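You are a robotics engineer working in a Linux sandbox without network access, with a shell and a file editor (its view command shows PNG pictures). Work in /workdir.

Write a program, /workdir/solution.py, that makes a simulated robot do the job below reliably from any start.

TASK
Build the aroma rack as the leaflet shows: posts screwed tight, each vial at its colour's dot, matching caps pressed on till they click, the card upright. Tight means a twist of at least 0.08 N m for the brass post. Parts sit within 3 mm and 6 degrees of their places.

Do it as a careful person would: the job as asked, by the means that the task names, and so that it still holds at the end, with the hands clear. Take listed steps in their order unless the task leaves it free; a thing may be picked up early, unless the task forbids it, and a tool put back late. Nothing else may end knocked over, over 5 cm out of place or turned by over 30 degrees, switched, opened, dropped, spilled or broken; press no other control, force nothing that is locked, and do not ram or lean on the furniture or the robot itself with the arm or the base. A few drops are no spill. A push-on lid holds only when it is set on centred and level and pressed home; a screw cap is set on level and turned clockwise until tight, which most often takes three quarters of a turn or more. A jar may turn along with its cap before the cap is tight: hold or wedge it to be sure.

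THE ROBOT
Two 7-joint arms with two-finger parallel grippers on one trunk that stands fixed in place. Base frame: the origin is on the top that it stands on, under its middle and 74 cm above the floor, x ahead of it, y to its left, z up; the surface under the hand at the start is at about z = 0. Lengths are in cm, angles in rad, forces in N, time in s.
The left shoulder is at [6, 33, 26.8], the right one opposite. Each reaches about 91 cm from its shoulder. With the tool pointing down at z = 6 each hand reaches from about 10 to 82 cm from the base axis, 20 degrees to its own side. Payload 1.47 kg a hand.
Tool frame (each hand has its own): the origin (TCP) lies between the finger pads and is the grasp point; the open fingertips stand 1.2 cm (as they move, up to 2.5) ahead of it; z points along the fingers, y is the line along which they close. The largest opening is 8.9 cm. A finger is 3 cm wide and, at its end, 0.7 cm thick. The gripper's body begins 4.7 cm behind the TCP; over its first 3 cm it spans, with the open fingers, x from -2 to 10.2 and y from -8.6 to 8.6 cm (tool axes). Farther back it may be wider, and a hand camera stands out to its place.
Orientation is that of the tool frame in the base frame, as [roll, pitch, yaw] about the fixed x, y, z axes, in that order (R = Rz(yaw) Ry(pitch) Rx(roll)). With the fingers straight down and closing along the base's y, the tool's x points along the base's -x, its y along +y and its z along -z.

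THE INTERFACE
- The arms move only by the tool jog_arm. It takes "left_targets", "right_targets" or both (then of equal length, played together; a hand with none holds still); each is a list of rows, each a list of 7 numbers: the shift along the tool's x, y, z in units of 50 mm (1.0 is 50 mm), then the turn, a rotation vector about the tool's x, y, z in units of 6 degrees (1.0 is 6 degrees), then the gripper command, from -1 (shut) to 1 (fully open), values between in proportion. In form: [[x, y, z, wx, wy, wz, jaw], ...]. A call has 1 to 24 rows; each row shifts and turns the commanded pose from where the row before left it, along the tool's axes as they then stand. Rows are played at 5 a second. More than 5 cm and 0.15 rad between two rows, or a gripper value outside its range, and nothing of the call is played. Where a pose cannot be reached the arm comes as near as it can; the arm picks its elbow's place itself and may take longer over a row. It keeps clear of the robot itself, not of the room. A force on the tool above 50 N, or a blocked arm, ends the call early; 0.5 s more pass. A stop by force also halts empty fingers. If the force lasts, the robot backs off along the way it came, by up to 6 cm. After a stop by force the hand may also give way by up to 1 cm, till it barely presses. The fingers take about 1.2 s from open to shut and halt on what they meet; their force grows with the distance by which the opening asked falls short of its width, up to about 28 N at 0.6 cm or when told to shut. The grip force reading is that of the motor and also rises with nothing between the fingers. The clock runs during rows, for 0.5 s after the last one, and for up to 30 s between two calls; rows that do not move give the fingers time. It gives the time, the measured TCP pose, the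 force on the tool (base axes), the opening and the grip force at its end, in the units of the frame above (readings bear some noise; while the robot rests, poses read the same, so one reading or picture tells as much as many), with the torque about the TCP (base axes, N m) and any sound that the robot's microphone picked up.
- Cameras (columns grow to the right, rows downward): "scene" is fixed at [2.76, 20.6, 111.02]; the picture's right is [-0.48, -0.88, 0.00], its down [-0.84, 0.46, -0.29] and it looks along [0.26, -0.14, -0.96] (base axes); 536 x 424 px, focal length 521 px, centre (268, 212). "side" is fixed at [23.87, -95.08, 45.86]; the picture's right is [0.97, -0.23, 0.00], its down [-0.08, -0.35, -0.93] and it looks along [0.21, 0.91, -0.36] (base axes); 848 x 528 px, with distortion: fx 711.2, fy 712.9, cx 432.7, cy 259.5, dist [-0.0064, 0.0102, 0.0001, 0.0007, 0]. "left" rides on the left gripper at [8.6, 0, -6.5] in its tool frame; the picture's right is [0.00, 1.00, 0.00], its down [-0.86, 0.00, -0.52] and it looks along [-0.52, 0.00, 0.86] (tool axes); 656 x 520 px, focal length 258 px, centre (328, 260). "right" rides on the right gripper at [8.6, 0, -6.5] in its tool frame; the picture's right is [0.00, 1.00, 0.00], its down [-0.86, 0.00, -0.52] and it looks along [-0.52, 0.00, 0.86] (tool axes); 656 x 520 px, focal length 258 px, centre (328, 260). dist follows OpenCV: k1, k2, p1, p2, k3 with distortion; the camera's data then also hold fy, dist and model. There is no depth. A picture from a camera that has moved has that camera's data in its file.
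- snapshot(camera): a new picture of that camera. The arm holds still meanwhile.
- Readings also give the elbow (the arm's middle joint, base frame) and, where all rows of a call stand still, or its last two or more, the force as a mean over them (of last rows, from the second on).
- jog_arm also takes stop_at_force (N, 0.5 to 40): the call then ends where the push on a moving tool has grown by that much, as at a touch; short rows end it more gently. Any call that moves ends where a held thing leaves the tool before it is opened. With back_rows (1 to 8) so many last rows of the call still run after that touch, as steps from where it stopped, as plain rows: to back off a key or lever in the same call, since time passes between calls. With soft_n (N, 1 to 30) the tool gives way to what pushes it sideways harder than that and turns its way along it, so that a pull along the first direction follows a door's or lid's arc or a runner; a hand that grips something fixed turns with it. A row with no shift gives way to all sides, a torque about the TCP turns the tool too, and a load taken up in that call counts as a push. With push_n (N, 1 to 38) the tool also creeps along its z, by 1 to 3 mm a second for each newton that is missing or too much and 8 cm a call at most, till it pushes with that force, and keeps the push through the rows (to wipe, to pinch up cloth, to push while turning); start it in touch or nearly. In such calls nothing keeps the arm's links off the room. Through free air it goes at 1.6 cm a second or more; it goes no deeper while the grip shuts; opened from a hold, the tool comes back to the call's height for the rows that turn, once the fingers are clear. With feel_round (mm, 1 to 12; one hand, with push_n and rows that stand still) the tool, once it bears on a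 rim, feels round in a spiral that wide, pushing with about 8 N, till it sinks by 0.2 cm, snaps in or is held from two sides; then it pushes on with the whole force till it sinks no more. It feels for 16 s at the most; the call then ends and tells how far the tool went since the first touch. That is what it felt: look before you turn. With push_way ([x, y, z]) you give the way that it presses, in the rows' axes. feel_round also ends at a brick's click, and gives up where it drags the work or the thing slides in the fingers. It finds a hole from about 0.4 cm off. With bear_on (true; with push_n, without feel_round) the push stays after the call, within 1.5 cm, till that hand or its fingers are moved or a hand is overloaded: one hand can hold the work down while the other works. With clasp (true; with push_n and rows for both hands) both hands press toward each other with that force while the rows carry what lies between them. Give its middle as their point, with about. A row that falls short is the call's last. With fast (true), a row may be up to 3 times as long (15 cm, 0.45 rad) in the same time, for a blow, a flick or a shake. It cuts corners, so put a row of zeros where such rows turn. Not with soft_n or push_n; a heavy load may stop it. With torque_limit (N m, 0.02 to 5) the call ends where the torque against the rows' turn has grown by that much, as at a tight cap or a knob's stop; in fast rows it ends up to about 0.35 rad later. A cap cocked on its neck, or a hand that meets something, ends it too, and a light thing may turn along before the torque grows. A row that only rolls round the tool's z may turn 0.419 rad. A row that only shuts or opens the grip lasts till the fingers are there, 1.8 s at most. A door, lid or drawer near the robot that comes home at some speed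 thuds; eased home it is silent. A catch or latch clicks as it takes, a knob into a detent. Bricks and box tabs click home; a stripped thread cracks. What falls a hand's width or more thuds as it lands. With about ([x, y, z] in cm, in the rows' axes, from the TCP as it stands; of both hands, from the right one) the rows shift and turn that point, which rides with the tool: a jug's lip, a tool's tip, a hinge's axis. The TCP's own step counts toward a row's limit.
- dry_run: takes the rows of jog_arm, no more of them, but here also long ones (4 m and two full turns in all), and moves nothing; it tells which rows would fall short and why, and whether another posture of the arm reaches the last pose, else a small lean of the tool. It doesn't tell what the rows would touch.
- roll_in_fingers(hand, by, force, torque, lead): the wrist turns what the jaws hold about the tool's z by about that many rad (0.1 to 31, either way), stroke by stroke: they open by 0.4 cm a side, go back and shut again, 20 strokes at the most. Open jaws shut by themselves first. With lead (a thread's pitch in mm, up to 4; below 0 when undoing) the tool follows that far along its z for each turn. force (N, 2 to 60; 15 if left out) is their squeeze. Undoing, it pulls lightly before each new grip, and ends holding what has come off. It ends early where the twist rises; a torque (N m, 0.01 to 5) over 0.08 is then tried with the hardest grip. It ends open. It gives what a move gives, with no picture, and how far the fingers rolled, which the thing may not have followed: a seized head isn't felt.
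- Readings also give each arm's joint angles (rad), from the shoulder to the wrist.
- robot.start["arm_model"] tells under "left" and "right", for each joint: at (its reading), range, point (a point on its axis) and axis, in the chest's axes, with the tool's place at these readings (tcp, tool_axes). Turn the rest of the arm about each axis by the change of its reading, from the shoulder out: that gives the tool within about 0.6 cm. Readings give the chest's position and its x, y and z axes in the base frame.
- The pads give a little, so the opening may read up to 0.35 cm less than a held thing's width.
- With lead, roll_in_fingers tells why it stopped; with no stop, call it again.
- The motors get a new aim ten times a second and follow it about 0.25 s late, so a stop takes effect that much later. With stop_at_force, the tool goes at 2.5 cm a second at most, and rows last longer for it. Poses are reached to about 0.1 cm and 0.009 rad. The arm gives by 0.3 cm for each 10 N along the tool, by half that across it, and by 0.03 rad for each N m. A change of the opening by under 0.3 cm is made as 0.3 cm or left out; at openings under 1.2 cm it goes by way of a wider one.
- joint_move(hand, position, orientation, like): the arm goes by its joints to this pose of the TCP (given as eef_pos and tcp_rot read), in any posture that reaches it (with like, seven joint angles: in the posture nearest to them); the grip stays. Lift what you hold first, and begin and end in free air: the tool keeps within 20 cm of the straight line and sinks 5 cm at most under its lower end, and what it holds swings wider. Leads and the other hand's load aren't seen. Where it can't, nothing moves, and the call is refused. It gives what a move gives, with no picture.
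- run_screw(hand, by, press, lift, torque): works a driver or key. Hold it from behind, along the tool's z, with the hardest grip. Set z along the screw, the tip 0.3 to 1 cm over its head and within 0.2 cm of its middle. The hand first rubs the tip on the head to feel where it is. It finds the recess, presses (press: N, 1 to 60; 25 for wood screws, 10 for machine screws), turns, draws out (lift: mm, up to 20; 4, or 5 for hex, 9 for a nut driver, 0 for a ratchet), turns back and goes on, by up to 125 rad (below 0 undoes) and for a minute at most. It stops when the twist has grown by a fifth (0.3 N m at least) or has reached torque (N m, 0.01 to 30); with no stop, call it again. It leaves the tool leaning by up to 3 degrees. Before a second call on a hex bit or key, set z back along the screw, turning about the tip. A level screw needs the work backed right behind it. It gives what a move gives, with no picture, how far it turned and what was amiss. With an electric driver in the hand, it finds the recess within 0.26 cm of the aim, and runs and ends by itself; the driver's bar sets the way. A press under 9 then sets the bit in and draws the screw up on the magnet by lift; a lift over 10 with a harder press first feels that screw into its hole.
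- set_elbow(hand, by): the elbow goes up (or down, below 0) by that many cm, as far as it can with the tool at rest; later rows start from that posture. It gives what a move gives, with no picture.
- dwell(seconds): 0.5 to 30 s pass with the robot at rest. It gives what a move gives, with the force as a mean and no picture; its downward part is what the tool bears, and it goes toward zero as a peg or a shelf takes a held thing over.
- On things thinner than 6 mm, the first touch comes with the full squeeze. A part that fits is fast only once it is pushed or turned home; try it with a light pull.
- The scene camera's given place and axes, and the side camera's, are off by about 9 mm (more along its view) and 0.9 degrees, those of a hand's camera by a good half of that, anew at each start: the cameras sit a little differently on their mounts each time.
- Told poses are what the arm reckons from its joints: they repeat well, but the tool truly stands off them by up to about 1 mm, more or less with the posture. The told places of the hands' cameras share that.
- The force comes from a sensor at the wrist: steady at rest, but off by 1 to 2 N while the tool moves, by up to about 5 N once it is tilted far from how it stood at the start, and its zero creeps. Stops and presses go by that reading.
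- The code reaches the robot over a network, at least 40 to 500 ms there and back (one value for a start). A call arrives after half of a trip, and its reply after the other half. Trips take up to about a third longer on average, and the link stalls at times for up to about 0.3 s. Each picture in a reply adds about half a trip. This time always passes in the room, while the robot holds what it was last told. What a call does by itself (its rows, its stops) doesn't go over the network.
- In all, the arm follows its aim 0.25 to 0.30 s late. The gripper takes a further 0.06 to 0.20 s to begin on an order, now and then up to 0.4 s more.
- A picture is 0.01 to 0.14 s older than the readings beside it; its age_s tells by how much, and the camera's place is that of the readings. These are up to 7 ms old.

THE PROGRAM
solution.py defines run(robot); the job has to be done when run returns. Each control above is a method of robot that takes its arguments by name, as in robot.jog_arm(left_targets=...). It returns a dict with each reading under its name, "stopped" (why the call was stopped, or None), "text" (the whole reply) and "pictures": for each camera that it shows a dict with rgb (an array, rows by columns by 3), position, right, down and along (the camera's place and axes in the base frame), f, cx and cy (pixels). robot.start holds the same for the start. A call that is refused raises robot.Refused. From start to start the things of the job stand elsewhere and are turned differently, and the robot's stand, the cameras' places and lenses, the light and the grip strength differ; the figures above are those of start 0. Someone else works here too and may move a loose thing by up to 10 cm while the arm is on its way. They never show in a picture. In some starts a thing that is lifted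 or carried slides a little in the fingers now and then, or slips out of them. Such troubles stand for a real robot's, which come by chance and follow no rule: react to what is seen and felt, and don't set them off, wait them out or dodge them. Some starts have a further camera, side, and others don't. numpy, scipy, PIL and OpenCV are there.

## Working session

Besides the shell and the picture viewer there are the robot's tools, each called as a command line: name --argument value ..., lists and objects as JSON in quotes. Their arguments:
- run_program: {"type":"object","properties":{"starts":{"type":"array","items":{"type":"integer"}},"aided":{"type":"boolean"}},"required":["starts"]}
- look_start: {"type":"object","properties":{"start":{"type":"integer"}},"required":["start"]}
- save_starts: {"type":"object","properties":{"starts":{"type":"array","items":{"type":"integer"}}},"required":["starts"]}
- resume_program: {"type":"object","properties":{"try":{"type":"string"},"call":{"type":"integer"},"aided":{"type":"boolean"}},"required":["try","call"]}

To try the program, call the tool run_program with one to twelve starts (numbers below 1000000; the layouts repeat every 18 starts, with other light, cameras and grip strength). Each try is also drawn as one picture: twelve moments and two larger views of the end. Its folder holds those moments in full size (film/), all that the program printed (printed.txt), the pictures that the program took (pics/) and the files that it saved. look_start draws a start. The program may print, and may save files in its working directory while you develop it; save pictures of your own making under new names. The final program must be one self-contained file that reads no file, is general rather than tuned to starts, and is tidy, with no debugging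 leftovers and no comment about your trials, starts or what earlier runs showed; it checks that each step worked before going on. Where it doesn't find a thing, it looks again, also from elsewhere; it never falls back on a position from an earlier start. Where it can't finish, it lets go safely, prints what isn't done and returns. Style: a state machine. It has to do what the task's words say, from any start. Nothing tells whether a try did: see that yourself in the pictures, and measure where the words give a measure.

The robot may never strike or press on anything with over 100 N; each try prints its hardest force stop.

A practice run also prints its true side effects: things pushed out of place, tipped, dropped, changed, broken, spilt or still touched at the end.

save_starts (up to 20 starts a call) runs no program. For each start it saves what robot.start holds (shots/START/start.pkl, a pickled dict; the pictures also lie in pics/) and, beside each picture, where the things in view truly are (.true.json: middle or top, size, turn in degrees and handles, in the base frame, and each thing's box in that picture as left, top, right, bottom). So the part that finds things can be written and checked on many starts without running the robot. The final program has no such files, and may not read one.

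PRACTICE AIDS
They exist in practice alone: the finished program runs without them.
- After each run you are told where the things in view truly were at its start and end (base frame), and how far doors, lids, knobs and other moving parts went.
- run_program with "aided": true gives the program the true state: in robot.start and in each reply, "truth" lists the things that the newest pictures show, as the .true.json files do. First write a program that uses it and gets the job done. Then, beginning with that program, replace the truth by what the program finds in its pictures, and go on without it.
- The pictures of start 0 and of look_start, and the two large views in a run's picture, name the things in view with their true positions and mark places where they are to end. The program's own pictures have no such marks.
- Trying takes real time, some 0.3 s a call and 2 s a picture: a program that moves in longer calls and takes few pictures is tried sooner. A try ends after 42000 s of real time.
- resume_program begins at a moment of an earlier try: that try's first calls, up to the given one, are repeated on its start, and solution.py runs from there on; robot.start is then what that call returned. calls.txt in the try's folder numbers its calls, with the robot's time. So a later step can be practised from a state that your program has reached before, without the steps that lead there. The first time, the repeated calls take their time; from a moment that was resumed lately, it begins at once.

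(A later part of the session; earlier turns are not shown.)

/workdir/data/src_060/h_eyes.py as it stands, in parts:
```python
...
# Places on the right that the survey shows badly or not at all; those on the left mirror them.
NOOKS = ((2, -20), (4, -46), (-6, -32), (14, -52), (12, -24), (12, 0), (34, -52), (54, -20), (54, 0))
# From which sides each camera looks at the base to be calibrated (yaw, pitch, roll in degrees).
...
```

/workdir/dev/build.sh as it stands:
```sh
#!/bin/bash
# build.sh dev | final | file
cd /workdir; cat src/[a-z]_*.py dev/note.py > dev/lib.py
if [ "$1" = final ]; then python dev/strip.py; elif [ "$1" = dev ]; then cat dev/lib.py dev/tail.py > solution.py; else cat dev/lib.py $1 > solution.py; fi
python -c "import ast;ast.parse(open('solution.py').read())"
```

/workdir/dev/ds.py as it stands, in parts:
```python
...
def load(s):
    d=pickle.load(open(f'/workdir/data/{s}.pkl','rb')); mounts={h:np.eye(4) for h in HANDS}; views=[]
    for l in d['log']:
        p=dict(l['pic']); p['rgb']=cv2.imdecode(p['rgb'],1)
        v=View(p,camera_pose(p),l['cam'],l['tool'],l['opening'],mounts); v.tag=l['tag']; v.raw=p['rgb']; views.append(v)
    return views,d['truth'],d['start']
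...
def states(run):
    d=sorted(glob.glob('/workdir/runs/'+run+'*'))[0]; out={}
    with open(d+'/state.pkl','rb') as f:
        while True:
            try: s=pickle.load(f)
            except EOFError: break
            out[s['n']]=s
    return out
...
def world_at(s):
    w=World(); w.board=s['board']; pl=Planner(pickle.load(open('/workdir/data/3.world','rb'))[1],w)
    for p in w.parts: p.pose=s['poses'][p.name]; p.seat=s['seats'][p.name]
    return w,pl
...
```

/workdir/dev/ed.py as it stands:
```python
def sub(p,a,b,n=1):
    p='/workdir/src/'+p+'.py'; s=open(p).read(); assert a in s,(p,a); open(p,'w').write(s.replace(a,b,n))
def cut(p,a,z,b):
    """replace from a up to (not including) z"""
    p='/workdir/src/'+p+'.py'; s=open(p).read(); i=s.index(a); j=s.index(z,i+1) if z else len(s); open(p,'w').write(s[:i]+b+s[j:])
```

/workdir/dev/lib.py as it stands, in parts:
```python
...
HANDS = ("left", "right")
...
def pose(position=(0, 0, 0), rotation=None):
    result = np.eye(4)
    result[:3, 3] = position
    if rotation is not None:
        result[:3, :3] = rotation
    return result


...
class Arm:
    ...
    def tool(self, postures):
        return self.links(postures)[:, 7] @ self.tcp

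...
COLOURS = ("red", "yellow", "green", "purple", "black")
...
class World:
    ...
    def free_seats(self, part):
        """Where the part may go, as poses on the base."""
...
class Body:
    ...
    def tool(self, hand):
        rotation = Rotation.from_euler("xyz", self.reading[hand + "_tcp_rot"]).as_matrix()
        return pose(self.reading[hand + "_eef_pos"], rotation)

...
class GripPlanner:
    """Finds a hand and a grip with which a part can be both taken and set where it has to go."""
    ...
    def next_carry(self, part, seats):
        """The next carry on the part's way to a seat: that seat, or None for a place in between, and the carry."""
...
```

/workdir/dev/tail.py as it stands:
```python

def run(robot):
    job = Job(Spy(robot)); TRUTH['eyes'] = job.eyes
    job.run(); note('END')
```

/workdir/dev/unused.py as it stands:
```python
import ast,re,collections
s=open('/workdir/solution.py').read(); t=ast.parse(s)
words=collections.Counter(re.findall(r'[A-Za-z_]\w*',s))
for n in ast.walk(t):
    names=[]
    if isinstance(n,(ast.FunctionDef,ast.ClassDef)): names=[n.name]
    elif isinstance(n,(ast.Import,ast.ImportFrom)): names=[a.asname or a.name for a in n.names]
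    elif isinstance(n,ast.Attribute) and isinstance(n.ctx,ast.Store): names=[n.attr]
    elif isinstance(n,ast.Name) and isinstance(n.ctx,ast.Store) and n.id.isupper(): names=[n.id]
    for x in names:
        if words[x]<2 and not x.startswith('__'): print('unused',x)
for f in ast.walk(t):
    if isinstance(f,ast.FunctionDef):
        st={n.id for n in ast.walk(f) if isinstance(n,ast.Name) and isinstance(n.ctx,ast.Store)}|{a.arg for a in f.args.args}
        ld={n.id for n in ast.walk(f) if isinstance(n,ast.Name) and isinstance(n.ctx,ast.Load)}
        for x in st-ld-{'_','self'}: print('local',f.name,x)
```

```bash
cd /workdir; python - <<'E'
import cv2,numpy as np
a=cv2.imread('runs/067_start528/pics/000_scene.png'); b=cv2.imread('runs/067_start528/pics/000_side.png')
print(a.shape,None if b is None else b.shape)
a=cv2.resize(a,None,fx=2,fy=2,interpolation=cv2.INTER_CUBIC)
if b is not None:
    b=cv2.resize(b,None,fx=a.shape[0]/b.shape[0],fy=a.shape[0]/b.shape[0],interpolation=cv2.INTER_CUBIC); a=np.hstack([a,b[:a.shape[0],:900]])
cv2.imwrite('v/a.png',a)
E
cat src/d_plan.py; sed -n '/^class Arm/,$p' src/b_arm.py; sed -n 1,22p src/b_arm.py
```

```text
(424, 536, 3) (528, 848, 3)

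# ---------------------------------------------------------------------------------------------
# Planning
# ---------------------------------------------------------------------------------------------

PARKED = np.array([1.6, 0.2, -1.7, 0.7, 0.0, 1.7, 0.0])
SINGULAR, JOINT_WEIGHTS, MOST_LEGS = 0.15, (1, 1, 1, 1, 0.7, 0.7, 0.4), 1500
POSTURE_STYLES = ((0, 0, 0), (0.9, -0.8, 0), (-0.9, 0.8, 0), (0, 0, 1.3), (0, 0, -1.3))


class Trouble(Exception):
    """A step did not go as planned; the state machine decides what to do about it."""


class NoWay(Trouble):
    """An arm cannot get where it should; it has not moved against anything."""


class Blocked(Trouble):
    """An arm has run into something that was not known to be there."""


class Lost(Trouble):
    """A part is not where it was thought to be."""

    def __init__(self, part, why):
        super().__init__(f"the {part.name} {why}")
        self.part = part


class Hopeless(Trouble):
    """Trying again would not help."""


class Planner:
    """Finds postures and ways that keep an arm, its hand and its load clear of everything."""

    def __init__(self, start, world):
        chest = np.array(start["chest position"], float)
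        self.arms = {hand: Arm(start["arm_model"][hand], chest) for hand in HANDS}
        self.world, self.columns = world, []
        for arm in self.arms.values():
            x, y, _ = arm.foot
            world.feet += [cylinder(FOOT_RADIUS + 0.1, 1.4, x, y), box((6, 6.4, 5), x - 6.7, y, 1.2)]
            self.columns.append(cylinder(COLUMN_RADIUS, 20, x, y))
        world.frame += self.columns
        self.random = np.random.default_rng(0)
        posture, arm = np.array([start["left_joint angles"]], float), self.arms["left"]
        spheres = np.vstack([arm.spheres(posture)[0], place_spheres(arm.tool(posture)[0], hand_spheres(OPEN))])
        world.least_y = max(world.least_y, (spheres[:, 1] + spheres[:, 3]).max() - 58.9)

    def hand_gaps(self, tools, opening, without=()):
        """The hand's gaps to the ground and to everything else that stands still."""
        spheres = place_spheres(tools, hand_spheres(opening))
        others = np.minimum(clearance(self.world.things(without), spheres, 2.0),
                            clearance(self.world.frame + self.world.room(), spheres, 3.0) - 0.7)
        return clearance(self.world.ground(), spheres, 2.0), others

    def arm_gap(self, hand, postures, opening, other=PARKED):
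        """What is left of the margins between the arm and the robot, the room and the things."""
        arm, other_arm = self.arms[hand], self.arms[OTHER[hand]]
        links = arm.spheres(postures)
        gripper = hand_spheres(opening)
        gripper = np.vstack([gripper[gripper[:, 3] > 0.6], (0, 0, 1, 1.8)])
        wrist, gripper = links[:, arm.link_of >= 5], place_spheres(arm.tool(postures), gripper)
        far = np.concatenate([wrist, gripper], 1)
        moving = np.concatenate([links[:, (arm.link_of > 1) & (arm.link_of < 5)], far], 1)
        opposite = np.vstack([other_arm.spheres(other[None])[0],
                              apply(other_arm.tool(other[None])[0], [(3, 0, -5)]).ravel().tolist() + [10]])

        def least(a, b):
            apart = np.linalg.norm(a[:, :, None, :3] - b[:, None, :, :3], axis=-1)
            return (apart - a[:, :, None, 3] - b[:, None, :, 3]).min((1, 2))

        return np.min([
            clearance(self.world.room(), moving) - 1.5,
            clearance(self.world.ground() + self.world.things(), links[:, arm.link_of >= 3]) - 1.5,
            clearance(self.columns, wrist) - 3.9, clearance(self.columns, gripper) - 2.6,
            clearance(MAST, moving) - 1.5, least(far, links[:, arm.link_of <= 2]) - 2.6,
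            least(moving, opposite[None]) - 3.2], 0)

    def postures(self, hand, ways, opening):
        """Follows each way (a row of tool poses) with the arm: the first posture and its cost."""
        arm = self.arms[hand]
        best, costs = np.zeros((len(ways), 7)), np.full(len(ways), np.inf)
        for style in POSTURE_STYLES:
            todo = np.flatnonzero(costs > 1.0)
            if not len(todo):
                break
            seeds = arm.guess(ways[todo, 0])
            seeds[:, [0, 2, 4]] += style
            first, good = arm.solve(ways[todo, 0], seeds, 24, 0.14, 0.0 if any(style) else 0.3)
            chain = [first]
            for step in range(1, ways.shape[1]):
                posture, arrived = arm.solve(ways[todo, step], chain[-1], 8, 0.03)
                good &= arrived & (np.abs(posture - chain[-1]).max(1) < 0.6)
                chain.append(posture)
            if not good.any():
                continue
            todo, chain = todo[good], np.stack(chain, 1)[good]
            free = self.arm_gap(hand, chain.reshape(-1, 7), opening).reshape(len(todo), -1).min(1)
            slack = np.minimum(chain - arm.low, arm.high - chain).min(1)
            cost = (3 * np.maximum(0, 0.25 - slack).sum(1) + 2 * np.maximum(0, 0.6 - slack[:, 6])
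                    + 0.3 * np.abs(chain[:, 0, 2]) + 0.15 * np.abs(chain[:, 0, 4])
                    + 2 * np.maximum(0, 0.25 - np.abs(chain[:, :, 5]).min(1))
                    + 0.3 * np.maximum(0, 3 - free) + 3 * (free < 0.55))
            cost[free < 0] = np.inf
            better = cost < costs[todo]
            best[todo[better]], costs[todo[better]] = chain[better, 0], cost[better]
        return best, costs

    def travel_gap(self, hand, postures, opening, load, other):
        """What is left of the wider margins that hold while the arm travels."""
        spheres, without = hand_spheres(opening), ()
        if load is not None:
            part, in_hand = load
            spheres, without = np.vstack([spheres, place_spheres(in_hand, COVERS[part.kind])]), (part,)
        spheres = place_spheres(self.arms[hand].tool(postures), spheres)
        solids = self.world.ground() + self.world.things(without) + self.world.frame + self.world.room()
        return np.minimum(clearance(solids, spheres, 3.0) - 2.5,
                          self.arm_gap(hand, postures, opening, other) - 1.5)

    def is_free(self, hand, a, b, *state):
        """Whether a straight joint move keeps the margins that its ends have, or leads out of a tight spot."""
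        shares = np.linspace(0, 1, 3 + int(np.abs(b - a).max() / 0.04))
        line = a + shares[:, None] * (b - a)
        needed = max(min(*self.travel_gap(hand, np.array([a, b]), *state), 0) - 0.3, -2.4)
        for postures in (line[::6], line):
            gaps = self.travel_gap(hand, postures, *state)
            if (gaps < np.minimum(needed, np.maximum.accumulate(gaps) - 0.05)).any():
                return False
        return True

    def route(self, hand, start, goal, trail, *state):
        """Postures to pass on straight joint moves from start to goal; the trail is how the arm came to the start."""
        nodes, checked = np.array([start, goal]), {}

        def is_free(leg):
            if leg not in checked:
                checked[leg] = self.is_free(hand, *nodes[list(leg)], *state)
            return checked[leg]

        if is_free((0, 1)):
            return self.split(hand, nodes)
        for extra in self.stopovers(hand, nodes, trail, *state):
            nodes = np.vstack([nodes, extra])
            spans = np.abs((nodes - nodes[:, None]) * JOINT_WEIGHTS).max(-1) + 0.5
            while len(checked) < MOST_LEGS:
                spans[tuple(zip(*(leg for leg, free in checked.items() if not free)))] = np.inf
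                before, chain = dijkstra(spans, indices=0, return_predecessors=True)[1], [1]
                while chain[0] > 0:
                    chain.insert(0, before[chain[0]])
                if chain[0] < 0:
                    break
                if all(map(is_free, sorted(zip(chain, chain[1:]), key=min))):
                    return self.split(hand, nodes[chain])
        raise NoWay(f"the {hand} arm has no free way")

    def stopovers(self, hand, ends, trail, *state):
        """Batches of free postures: first along the trail and above the ends, then ever wider around the line."""
        arm, least = self.arms[hand], min(self.travel_gap(hand, ends, *state).min(), 0)
        tools = np.array([shifted(tool, shift) for tool in arm.tool(ends) for shift in (
            6 * EZ, 14 * EZ, 12 * EZ + 10 * EX, 10 * unit(tool[:3, 3] - arm.foot) + 5 * EZ)])
        postures, tightest = np.vstack([arm.solve(tools, np.repeat(ends, 4, 0), 10, 0.15)[0], *trail[-3:]]), -2.0
        for spread in (0.25, 0.4, 0.55, 0.7, 0.85) * 4:
            free = self.travel_gap(hand, postures, *state) > max(least, tightest) - 0.05
            yield postures[free & (np.abs(postures[:, [1, 5]]).min(1) > SINGULAR)]
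            postures = ends[0] + self.random.random((16, 1)) * (ends[1] - ends[0])
            postures += self.random.normal(0, spread, postures.shape)
            postures[::2, 2] = 0.5 - postures[::2, 0]
            postures, tightest = np.clip(postures, arm.low + 0.2, arm.high - 0.2), -0.6

    def split(self, hand, postures):
        """Halves each leg until the tool keeps close to a straight line on it."""
        result = []
        for a, b in zip(postures, postures[1:]):
            shares = np.linspace(0, 1, 13)[:, None]
            places = self.arms[hand].tool(a + shares * (b - a))[:, :3, 3]
            off_line = np.linalg.norm(places - places[0] - shares * (places[-1] - places[0]), axis=1).max()
            sinking = min(places[0, 2], places[-1, 2]) - places[:, 2].min()
            middles = a + shares[[6, 5, 7, 4, 8]] * (b - a)
            middle = middles[np.argmax(np.minimum(np.abs(middles[:, 1]), SINGULAR))]
            result += self.split(hand, [a, middle, b]) if off_line > 16 or sinking > 3.5 else [b]
        return result

class Arm:
    """Kinematics of one arm; every method takes a batch of postures or poses."""

    def __init__(self, model, chest):
        self.zero = np.array(model["at"], float)
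        self.low, self.high = np.array(model["range"], float).T
        self.low[0], self.high[0] = -SHOULDER_TURN, SHOULDER_TURN
        self.point = np.array(model["point"], float) + chest
        self.axis = unit(model["axis"])
        axes = Rotation.from_matrix(np.array(model["tool_axes"], float).T).as_matrix()
        self.tcp = pose(np.array(model["tcp"], float) + chest, axes)
        self.cross = np.array([np.cross(axis, -np.eye(3)) for axis in self.axis])
        links = self.links(np.zeros((1, 7)))[0]
        self.point = np.array([apply(f, p) for f, p in zip(links, self.point)])
        self.axis = np.array([f[:3, :3] @ a for f, a in zip(links, self.axis)])
        self.cross = np.array([np.cross(axis, -np.eye(3)) for axis in self.axis])
        self.tcp, self.zero = links[7] @ self.tcp, np.zeros(7)
        self.foot = self.point[0] * (1, 1, 0)
        self.sense = float(np.sign(self.axis[0, 2]))
        self.wrist_sense = float(np.sign(self.axis[6] @ self.tcp[:3, 2]))
        self.link_of = LINK_SPHERES[:, 0].astype(int)
        self.centres = LINK_SPHERES[:, 1:4] * (1, self.sense, 1) + self.foot

    def links(self, postures):
        """How each link has moved from the zero posture, the fixed foot first."""
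        angles = (np.asarray(postures, float) - self.zero)[..., None, None]
        turns = np.eye(3) + np.sin(angles) * self.cross + (1 - np.cos(angles)) * (self.cross @ self.cross)
        steps = np.zeros(turns.shape[:2] + (4, 4))
        steps[..., :3, :3], steps[..., 3, 3] = turns, 1
        steps[..., :3, 3] = self.point - (turns @ self.point[:, :, None])[..., 0]
        frames = [np.broadcast_to(np.eye(4), steps[:, 0].shape)]
        for joint in range(7):
            frames.append(frames[-1] @ steps[:, joint])
        return np.stack(frames, 1)

    def tool(self, postures):
        return self.links(postures)[:, 7] @ self.tcp

    def spheres(self, postures):
        """The links' spheres (x, y, z, radius) in the base frame."""
        frames = self.links(postures)[:, self.link_of]
        centres = (frames[..., :3, :3] @ self.centres[:, :, None])[..., 0] + frames[..., :3, 3]
        radii = np.broadcast_to(LINK_SPHERES[:, 4:], centres.shape[:2] + (1,))
        return np.concatenate([centres, radii], -1)

    def guess(self, targets):
        """Elbow-up postures that point the arm at the targets with the wrist rolled to suit."""
        wrists = targets[:, :3, 3] - 22 * targets[:, :3, 2] - self.foot
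        bearing = np.arctan2(wrists[:, 1], wrists[:, 0])
        postures = np.tile([0, -0.2, 0, 2.2, 0, 1.1, 0], (len(targets), 1))
        postures[:, 0] = bearing * self.sense
        upright = self.tool(postures)
        step = np.swapaxes(upright[:, :3, :3], 1, 2) @ targets[:, :3, :3]
        roll = np.arctan2(step[:, 1, 0] - step[:, 0, 1], step[:, 0, 0] + step[:, 1, 1])
        postures[:, 6] = roll * self.wrist_sense
        return np.clip(postures, self.low + 0.1, self.high - 0.1)

    def solve(self, targets, seeds, rounds=30, margin=0.06, settle=0.0):
        """Damped least squares from the seeds; gives the postures and which of them arrived."""
        postures = np.array(np.broadcast_to(seeds, (len(targets), 7)), float)
        low, high = self.low + margin, self.high - margin
        for count in range(rounds + 1):
            frames = self.links(postures)
            tools = frames[:, 7] @ self.tcp
            spin = Rotation.from_matrix(targets[:, :3, :3] @ np.swapaxes(tools[:, :3, :3], 1, 2))
            error = np.hstack([(targets[:, :3, 3] - tools[:, :3, 3]) / 30, spin.as_rotvec()])
            size = np.linalg.norm(error, axis=1)
            if count == rounds or (size.max() < 2e-4 and not settle):
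                return postures, size < 3e-3
            axes = (frames[:, :7, :3, :3] @ self.axis[:, :, None])[..., 0]
            points = (frames[:, :7, :3, :3] @ self.point[:, :, None])[..., 0] + frames[:, :7, :3, 3]
            levers = np.cross(axes, tools[:, None, :3, 3] - points) / 30
            jacobian = np.concatenate([levers, axes], -1)
            push = (jacobian @ error[:, :, None])[..., 0]
            jacobian *= ~(((postures <= low) & (push < 0)) | ((postures >= high) & (push > 0)))[..., None]
            normal = np.swapaxes(jacobian, 1, 2) @ jacobian
            normal += (1e-4 + 0.05 * size ** 2)[:, None, None] * np.eye(6)
            drift = np.zeros_like(postures)
            if count < rounds - 5:
                drift[:, 2] = -settle * postures[:, 2]
            error -= (drift[:, None] @ jacobian)[:, 0]
            step = drift + (jacobian @ np.linalg.solve(normal, error[:, :, None]))[..., 0]
            step /= np.maximum(1, np.abs(step).max(1, keepdims=True) / 0.5)
            postures = np.clip(postures + step, low, high)


# ---------------------------------------------------------------------------------------------
# The robot's body: kinematics and covering spheres
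# ---------------------------------------------------------------------------------------------

OPEN = 8.9
# Spheres of the right arm's links with all joints at zero, from its foot: link, x, y, z, radius.
# The left arm is its mirror image.
LINK_SPHERES = np.array([
    (1, 0, 0.5, 20, 4.9), (1, 0, 1.0, 26.8, 5.4), (2, 0, 5.0, 26.8, 5.2),
    (2, 0, 9.3, 26.3, 5.2), (2, 0, 9.3, 32.5, 4.8), (2, 0, 9.0, 38.5, 5.0), (2, 0, 4.5, 38.5, 4.9),
    (2, 0, 0, 39, 4.9), (2, 0, 0, 45, 4.7), (3, 1.5, -0.5, 50.5, 4.8), (3, 5.25, 0, 56.1, 5.0),
    (4, 5.25, -4.5, 56.1, 4.8), (4, 5.25, -9, 56.1, 4.8), (4, 1.5, -9, 61, 4.5),
    (4, -2.5, -8.5, 66, 4.6), (4, -2.5, -4.5, 66.5, 4.5), (4, -2.5, 0, 67, 4.6),
    (4, -2.5, 0, 72.5, 4.3), (5, -2.5, -0.5, 77.5, 4.4), (5, -2.5, -5, 81.5, 3.6),
    (5, -2.5, -8.5, 85.5, 3.4), (5, -2.5, -8.5, 90.3, 4.2), (6, -2.5, -4, 90.3, 4.2),
    (6, -2.5, 0.5, 90.3, 4.3), (6, -6.5, 0, 89.5, 4.2), (6, -10.1, 0, 88.5, 4.4),
    (6, -10.1, 0, 94, 4.2), (6, -10.1, 0, 97.5, 4.2)], float)
FOOT_RADIUS, COLUMN_RADIUS = 6.4, 4.9
# A shoulder turns no farther than this, which keeps the arm out of the unseen room behind the robot.
SHOULDER_TURN = 2.3
```

View /workdir/v/a.png

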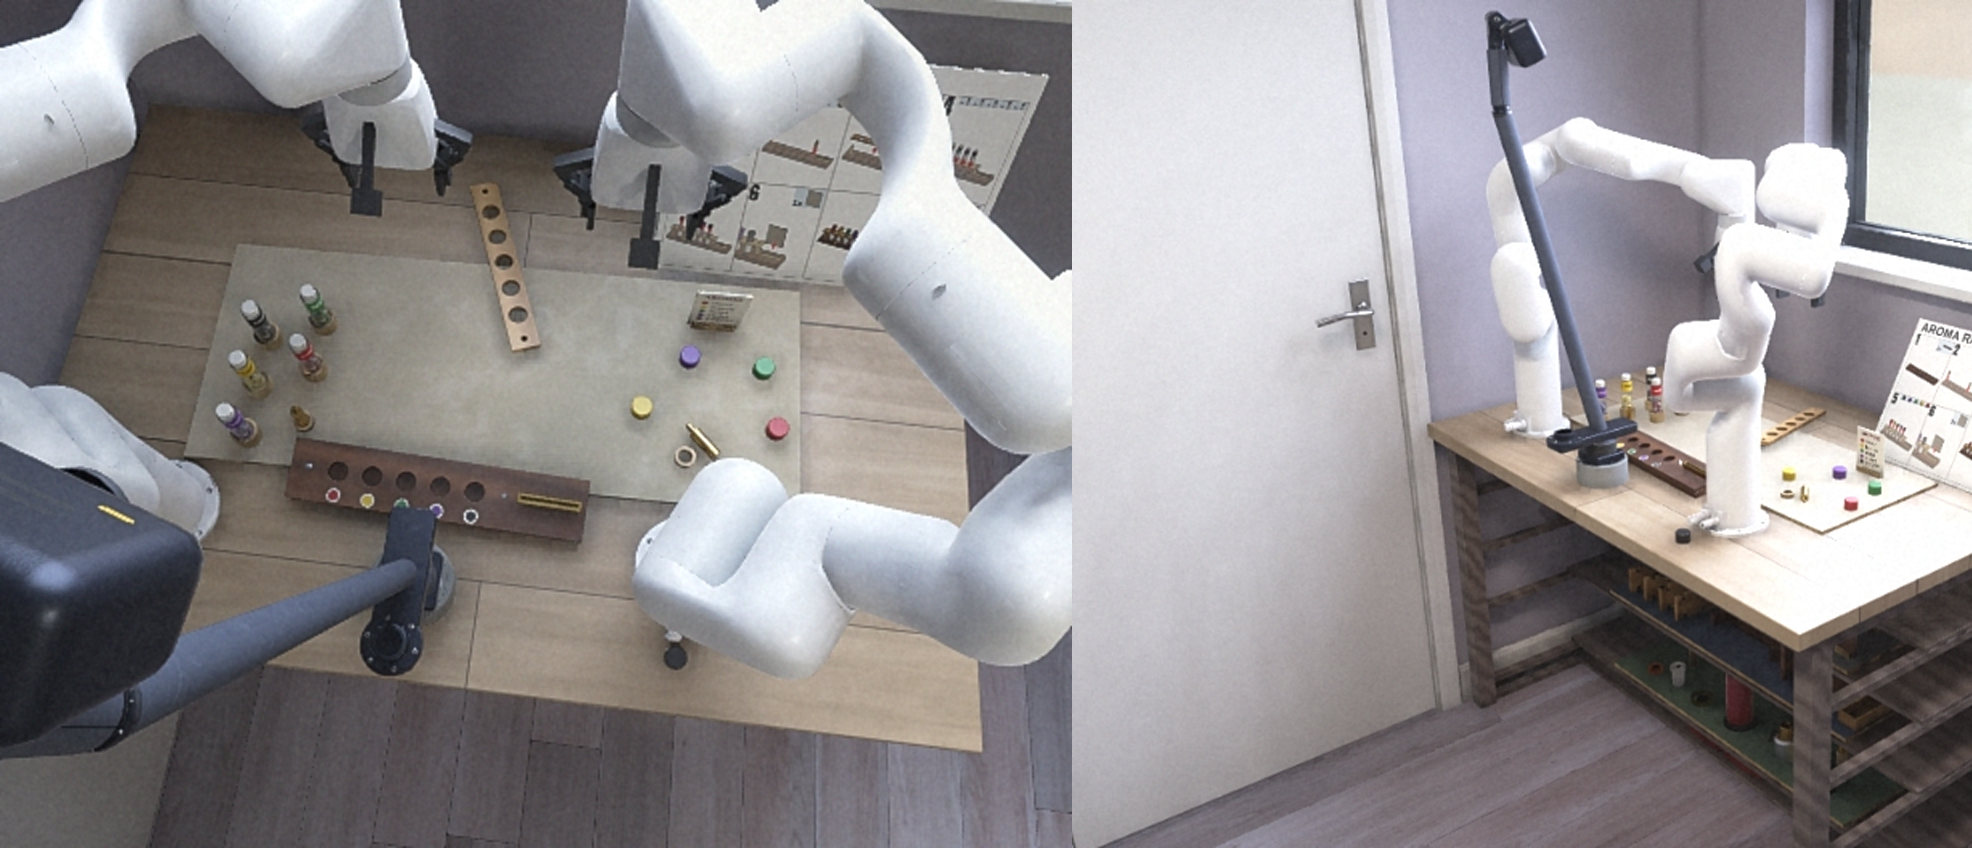

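```bash
cd /workdir; for d in runs/*; do s=${d##*start}; if [ $((s % 18)) -eq 6 ]; then echo "$d: $(tail -1 $d/printed.txt 2>/dev/null | cut -c1-150)"; grep -h "PLAN black cap" $d/log.txt 2>/dev/null | cut -c1-200; fi; done
```

```text
runs/007_start6: t 111.8 19
runs/021_start366: [569 846s p157] END 
runs/024_start384: The aroma rack is built.
[443 888s p127] PLAN black cap [[ -0.     0.     1.  ] [ 33.92 -18.75   0.9 ]] right 5.25 2.90 2.07 9.01 
[449 897s p127] PLAN black cap [[ -0.     0.     1.  ] [ 33.92 -18.75   0.9 ]] right 7.25 2.90 3.57 9.01 
[472 934s p133] PLAN black cap seat left 0.79 0.00 0.27 6.00 
runs/029_start384: The aroma rack is built.
[492 953s p139] PLAN black cap [[ -0.     0.     1.  ] [ 33.9  -18.74   0.9 ]] right 5.32 2.90 2.14 9.01 
[522 1014s p145] PLAN black cap seat right 0.78 0.00 0.27 6.00 
runs/042_start420: The aroma rack is built.
[445 1038s p125] PLAN black cap [[  0.     0.     1.  ] [ 33.9  -18.76   0.9 ]] right 4.84 2.90 1.67 9.00 
[472 1092s p131] PLAN black cap seat right 0.78 0.00 0.27 6.00 
runs/045_start456: The aroma rack is built.
runs/053_start510: The aroma rack is built.
runs/067_start528: Not done (the black cap cannot be gripped): black cap, card.
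runs/068_start528: 
```

```bash
cd /workdir; dev/build.sh dev >/dev/null; cp data/final_060.py solution.py; cd dev; cat > t528.py <<'E'
from ds import *
import lib
S=states('042_start420'); s=S[max(k for k in S if k<=125)]
for lim in (2.3,2.6,3.0,9):
    w,pl=world_at(s); w.dots=list(COLOURS)
    for h in HANDS:
        rng=np.array(pickle.load(open('/workdir/data/3.world','rb'))[1]['arm_model'][h]['range'])
        pl.arms[h].low[0],pl.arms[h].high[0]=max(rng[0,0],-lim),min(rng[0,1],lim)
    g=GripPlanner(pl); cap=w.caps[4]; t=time.time()
    seat,c=g.next_carry(cap,w.free_seats(cap))
    print(lim,rng[0],cap.pose[:3,3],None if c is None else (c.hand,round(c.cost,2),c.pick.posture,c.pick.tool[:3,2]),round(time.time()-t,1))
E
python t528.py; grep -n "NOOKS" -B3 -A22 ../src/h_eyes.py | sed -n 1,110p
```

```text
2.3 [-3.05  3.05] [ -5.11 -32.46   0.  ] None 1.5
2.6 [-3.05  3.05] [ -5.11 -32.46   0.  ] None 1.5
3.0 [-3.05  3.05] [ -5.11 -32.46   0.  ] ('right', np.float64(4.99), array([ 2.86, -0.86,  0.28,  2.99,  0.17,  1.38, -0.2 ]), array([ 0.37, -0.  , -0.93])) 1.8
9 [-3.05  3.05] [ -5.11 -32.46   0.  ] ('right', np.float64(4.87), array([ 2.91, -0.85,  0.22,  2.99,  0.13,  1.37, -0.16]), array([ 0.37, -0.  , -0.93])) 1.6
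8-# Where the right hand looks over its half of the table (x, y, yaw in degrees); the left mirrors it.
9-SURVEY = ((32, -36, 0), (28, -46, 90), (26, -18, -90), (24, -8, 0), (42, -12, 0), (30, -10, 100))
10-# Places on the right that the survey shows badly or not at all; those on the left mirror them.
11:NOOKS = ((2, -20), (4, -46), (14, -52), (12, -24), (12, 0), (34, -52), (54, -20), (54, 0))
12-# From which sides each camera looks at the base to be calibrated (yaw, pitch, roll in degrees).
13-CALIBRATION = ((-100, 22, 0), (-100, -22, 0), (0, 0, 25), (0, 0, -25), (100, 22, 0), (100, -22, 0))
14-# From which merit on a part counts as seen, and as seen beyond doubt.
15-SURE, CLEAR = 0.4, 0.8
16-SHIFTS = symmetric(*np.arange(0.55, 10.5, 0.55))
17-
18-
19-def camera_pose(picture):
20-    axes = np.array([picture["right"], picture["down"], picture["along"]], float).T
21-    return pose(picture["position"], Rotation.from_matrix(axes).as_matrix())
22-
23-
24-def aimed_at(point, rotation, distance):
25-    return pose(point - rotation @ (CAMERA + distance * SIGHT), rotation)
26-
27-
28-class Eyes:
29-    """Takes pictures with the hand cameras and keeps the world's poses true to them."""
30-
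31-    def __init__(self, body):
32-        self.body, self.planner, self.world = body, body.planner, body.planner.world
33-        self.mounts = {hand: np.eye(4) for hand in HANDS}
--
226-                if views and self.detect([part], views):
227-                    return
228-        side = 1 if part.kind in ("cap", "card") else -1
229:        for x, y in [(x, y * mirror) for mirror in (side, -side) for x, y in NOOKS]:
230-            point = np.array([x, y, 1.0])
231-            views = self.look_at(point, distances=(22, 28, 34))
232-            views += self.look_at(point, views, distances=(22, 28, 34))
233-            if views and self.detect([part], views, point):
234-                return
235-        raise Hopeless(f"the {part.name} is nowhere to be seen")
```

```bash
cd /workdir/dev; python - <<'E'
from ed import *
sub('b_arm','''# A shoulder turns no farther than this, which keeps the arm out of the unseen room behind the robot.
SHOULDER_TURN = 2.3
''','''# The left shoulder turns no farther than this, which keeps that arm away from the door behind the robot.
LEFT_SHOULDER_TURN = 2.3
''')
sub('b_arm','''        self.low[0], self.high[0] = -SHOULDER_TURN, SHOULDER_TURN
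''','')
sub('d_plan','''        self.world, self.columns = world, []
''','''        self.arms["left"].low[0], self.arms["left"].high[0] = -LEFT_SHOULDER_TURN, LEFT_SHOULDER_TURN
        self.world, self.columns = world, []
''')
sub('h_eyes','(4, -46), (14, -52)','(4, -46), (-6, -32), (14, -52)')
E
cd ..; dev/build.sh dev >/dev/null; dev/build.sh final; python dev/unused.py; awk 'length>120' solution.py; grep -n -E "note\(|sound\(|truth|open\(" solution.py; cp solution.py data/final_069.py; rm -rf data/src_069; cp -r src data/src_069; python -c "print([(s,s%18) for s in (527,530,532,535,537,539,546,540,541,543)])"
```

```text
[(527, 5), (530, 8), (532, 10), (535, 13), (537, 15), (539, 17), (546, 6), (540, 0), (541, 1), (543, 3)]
```

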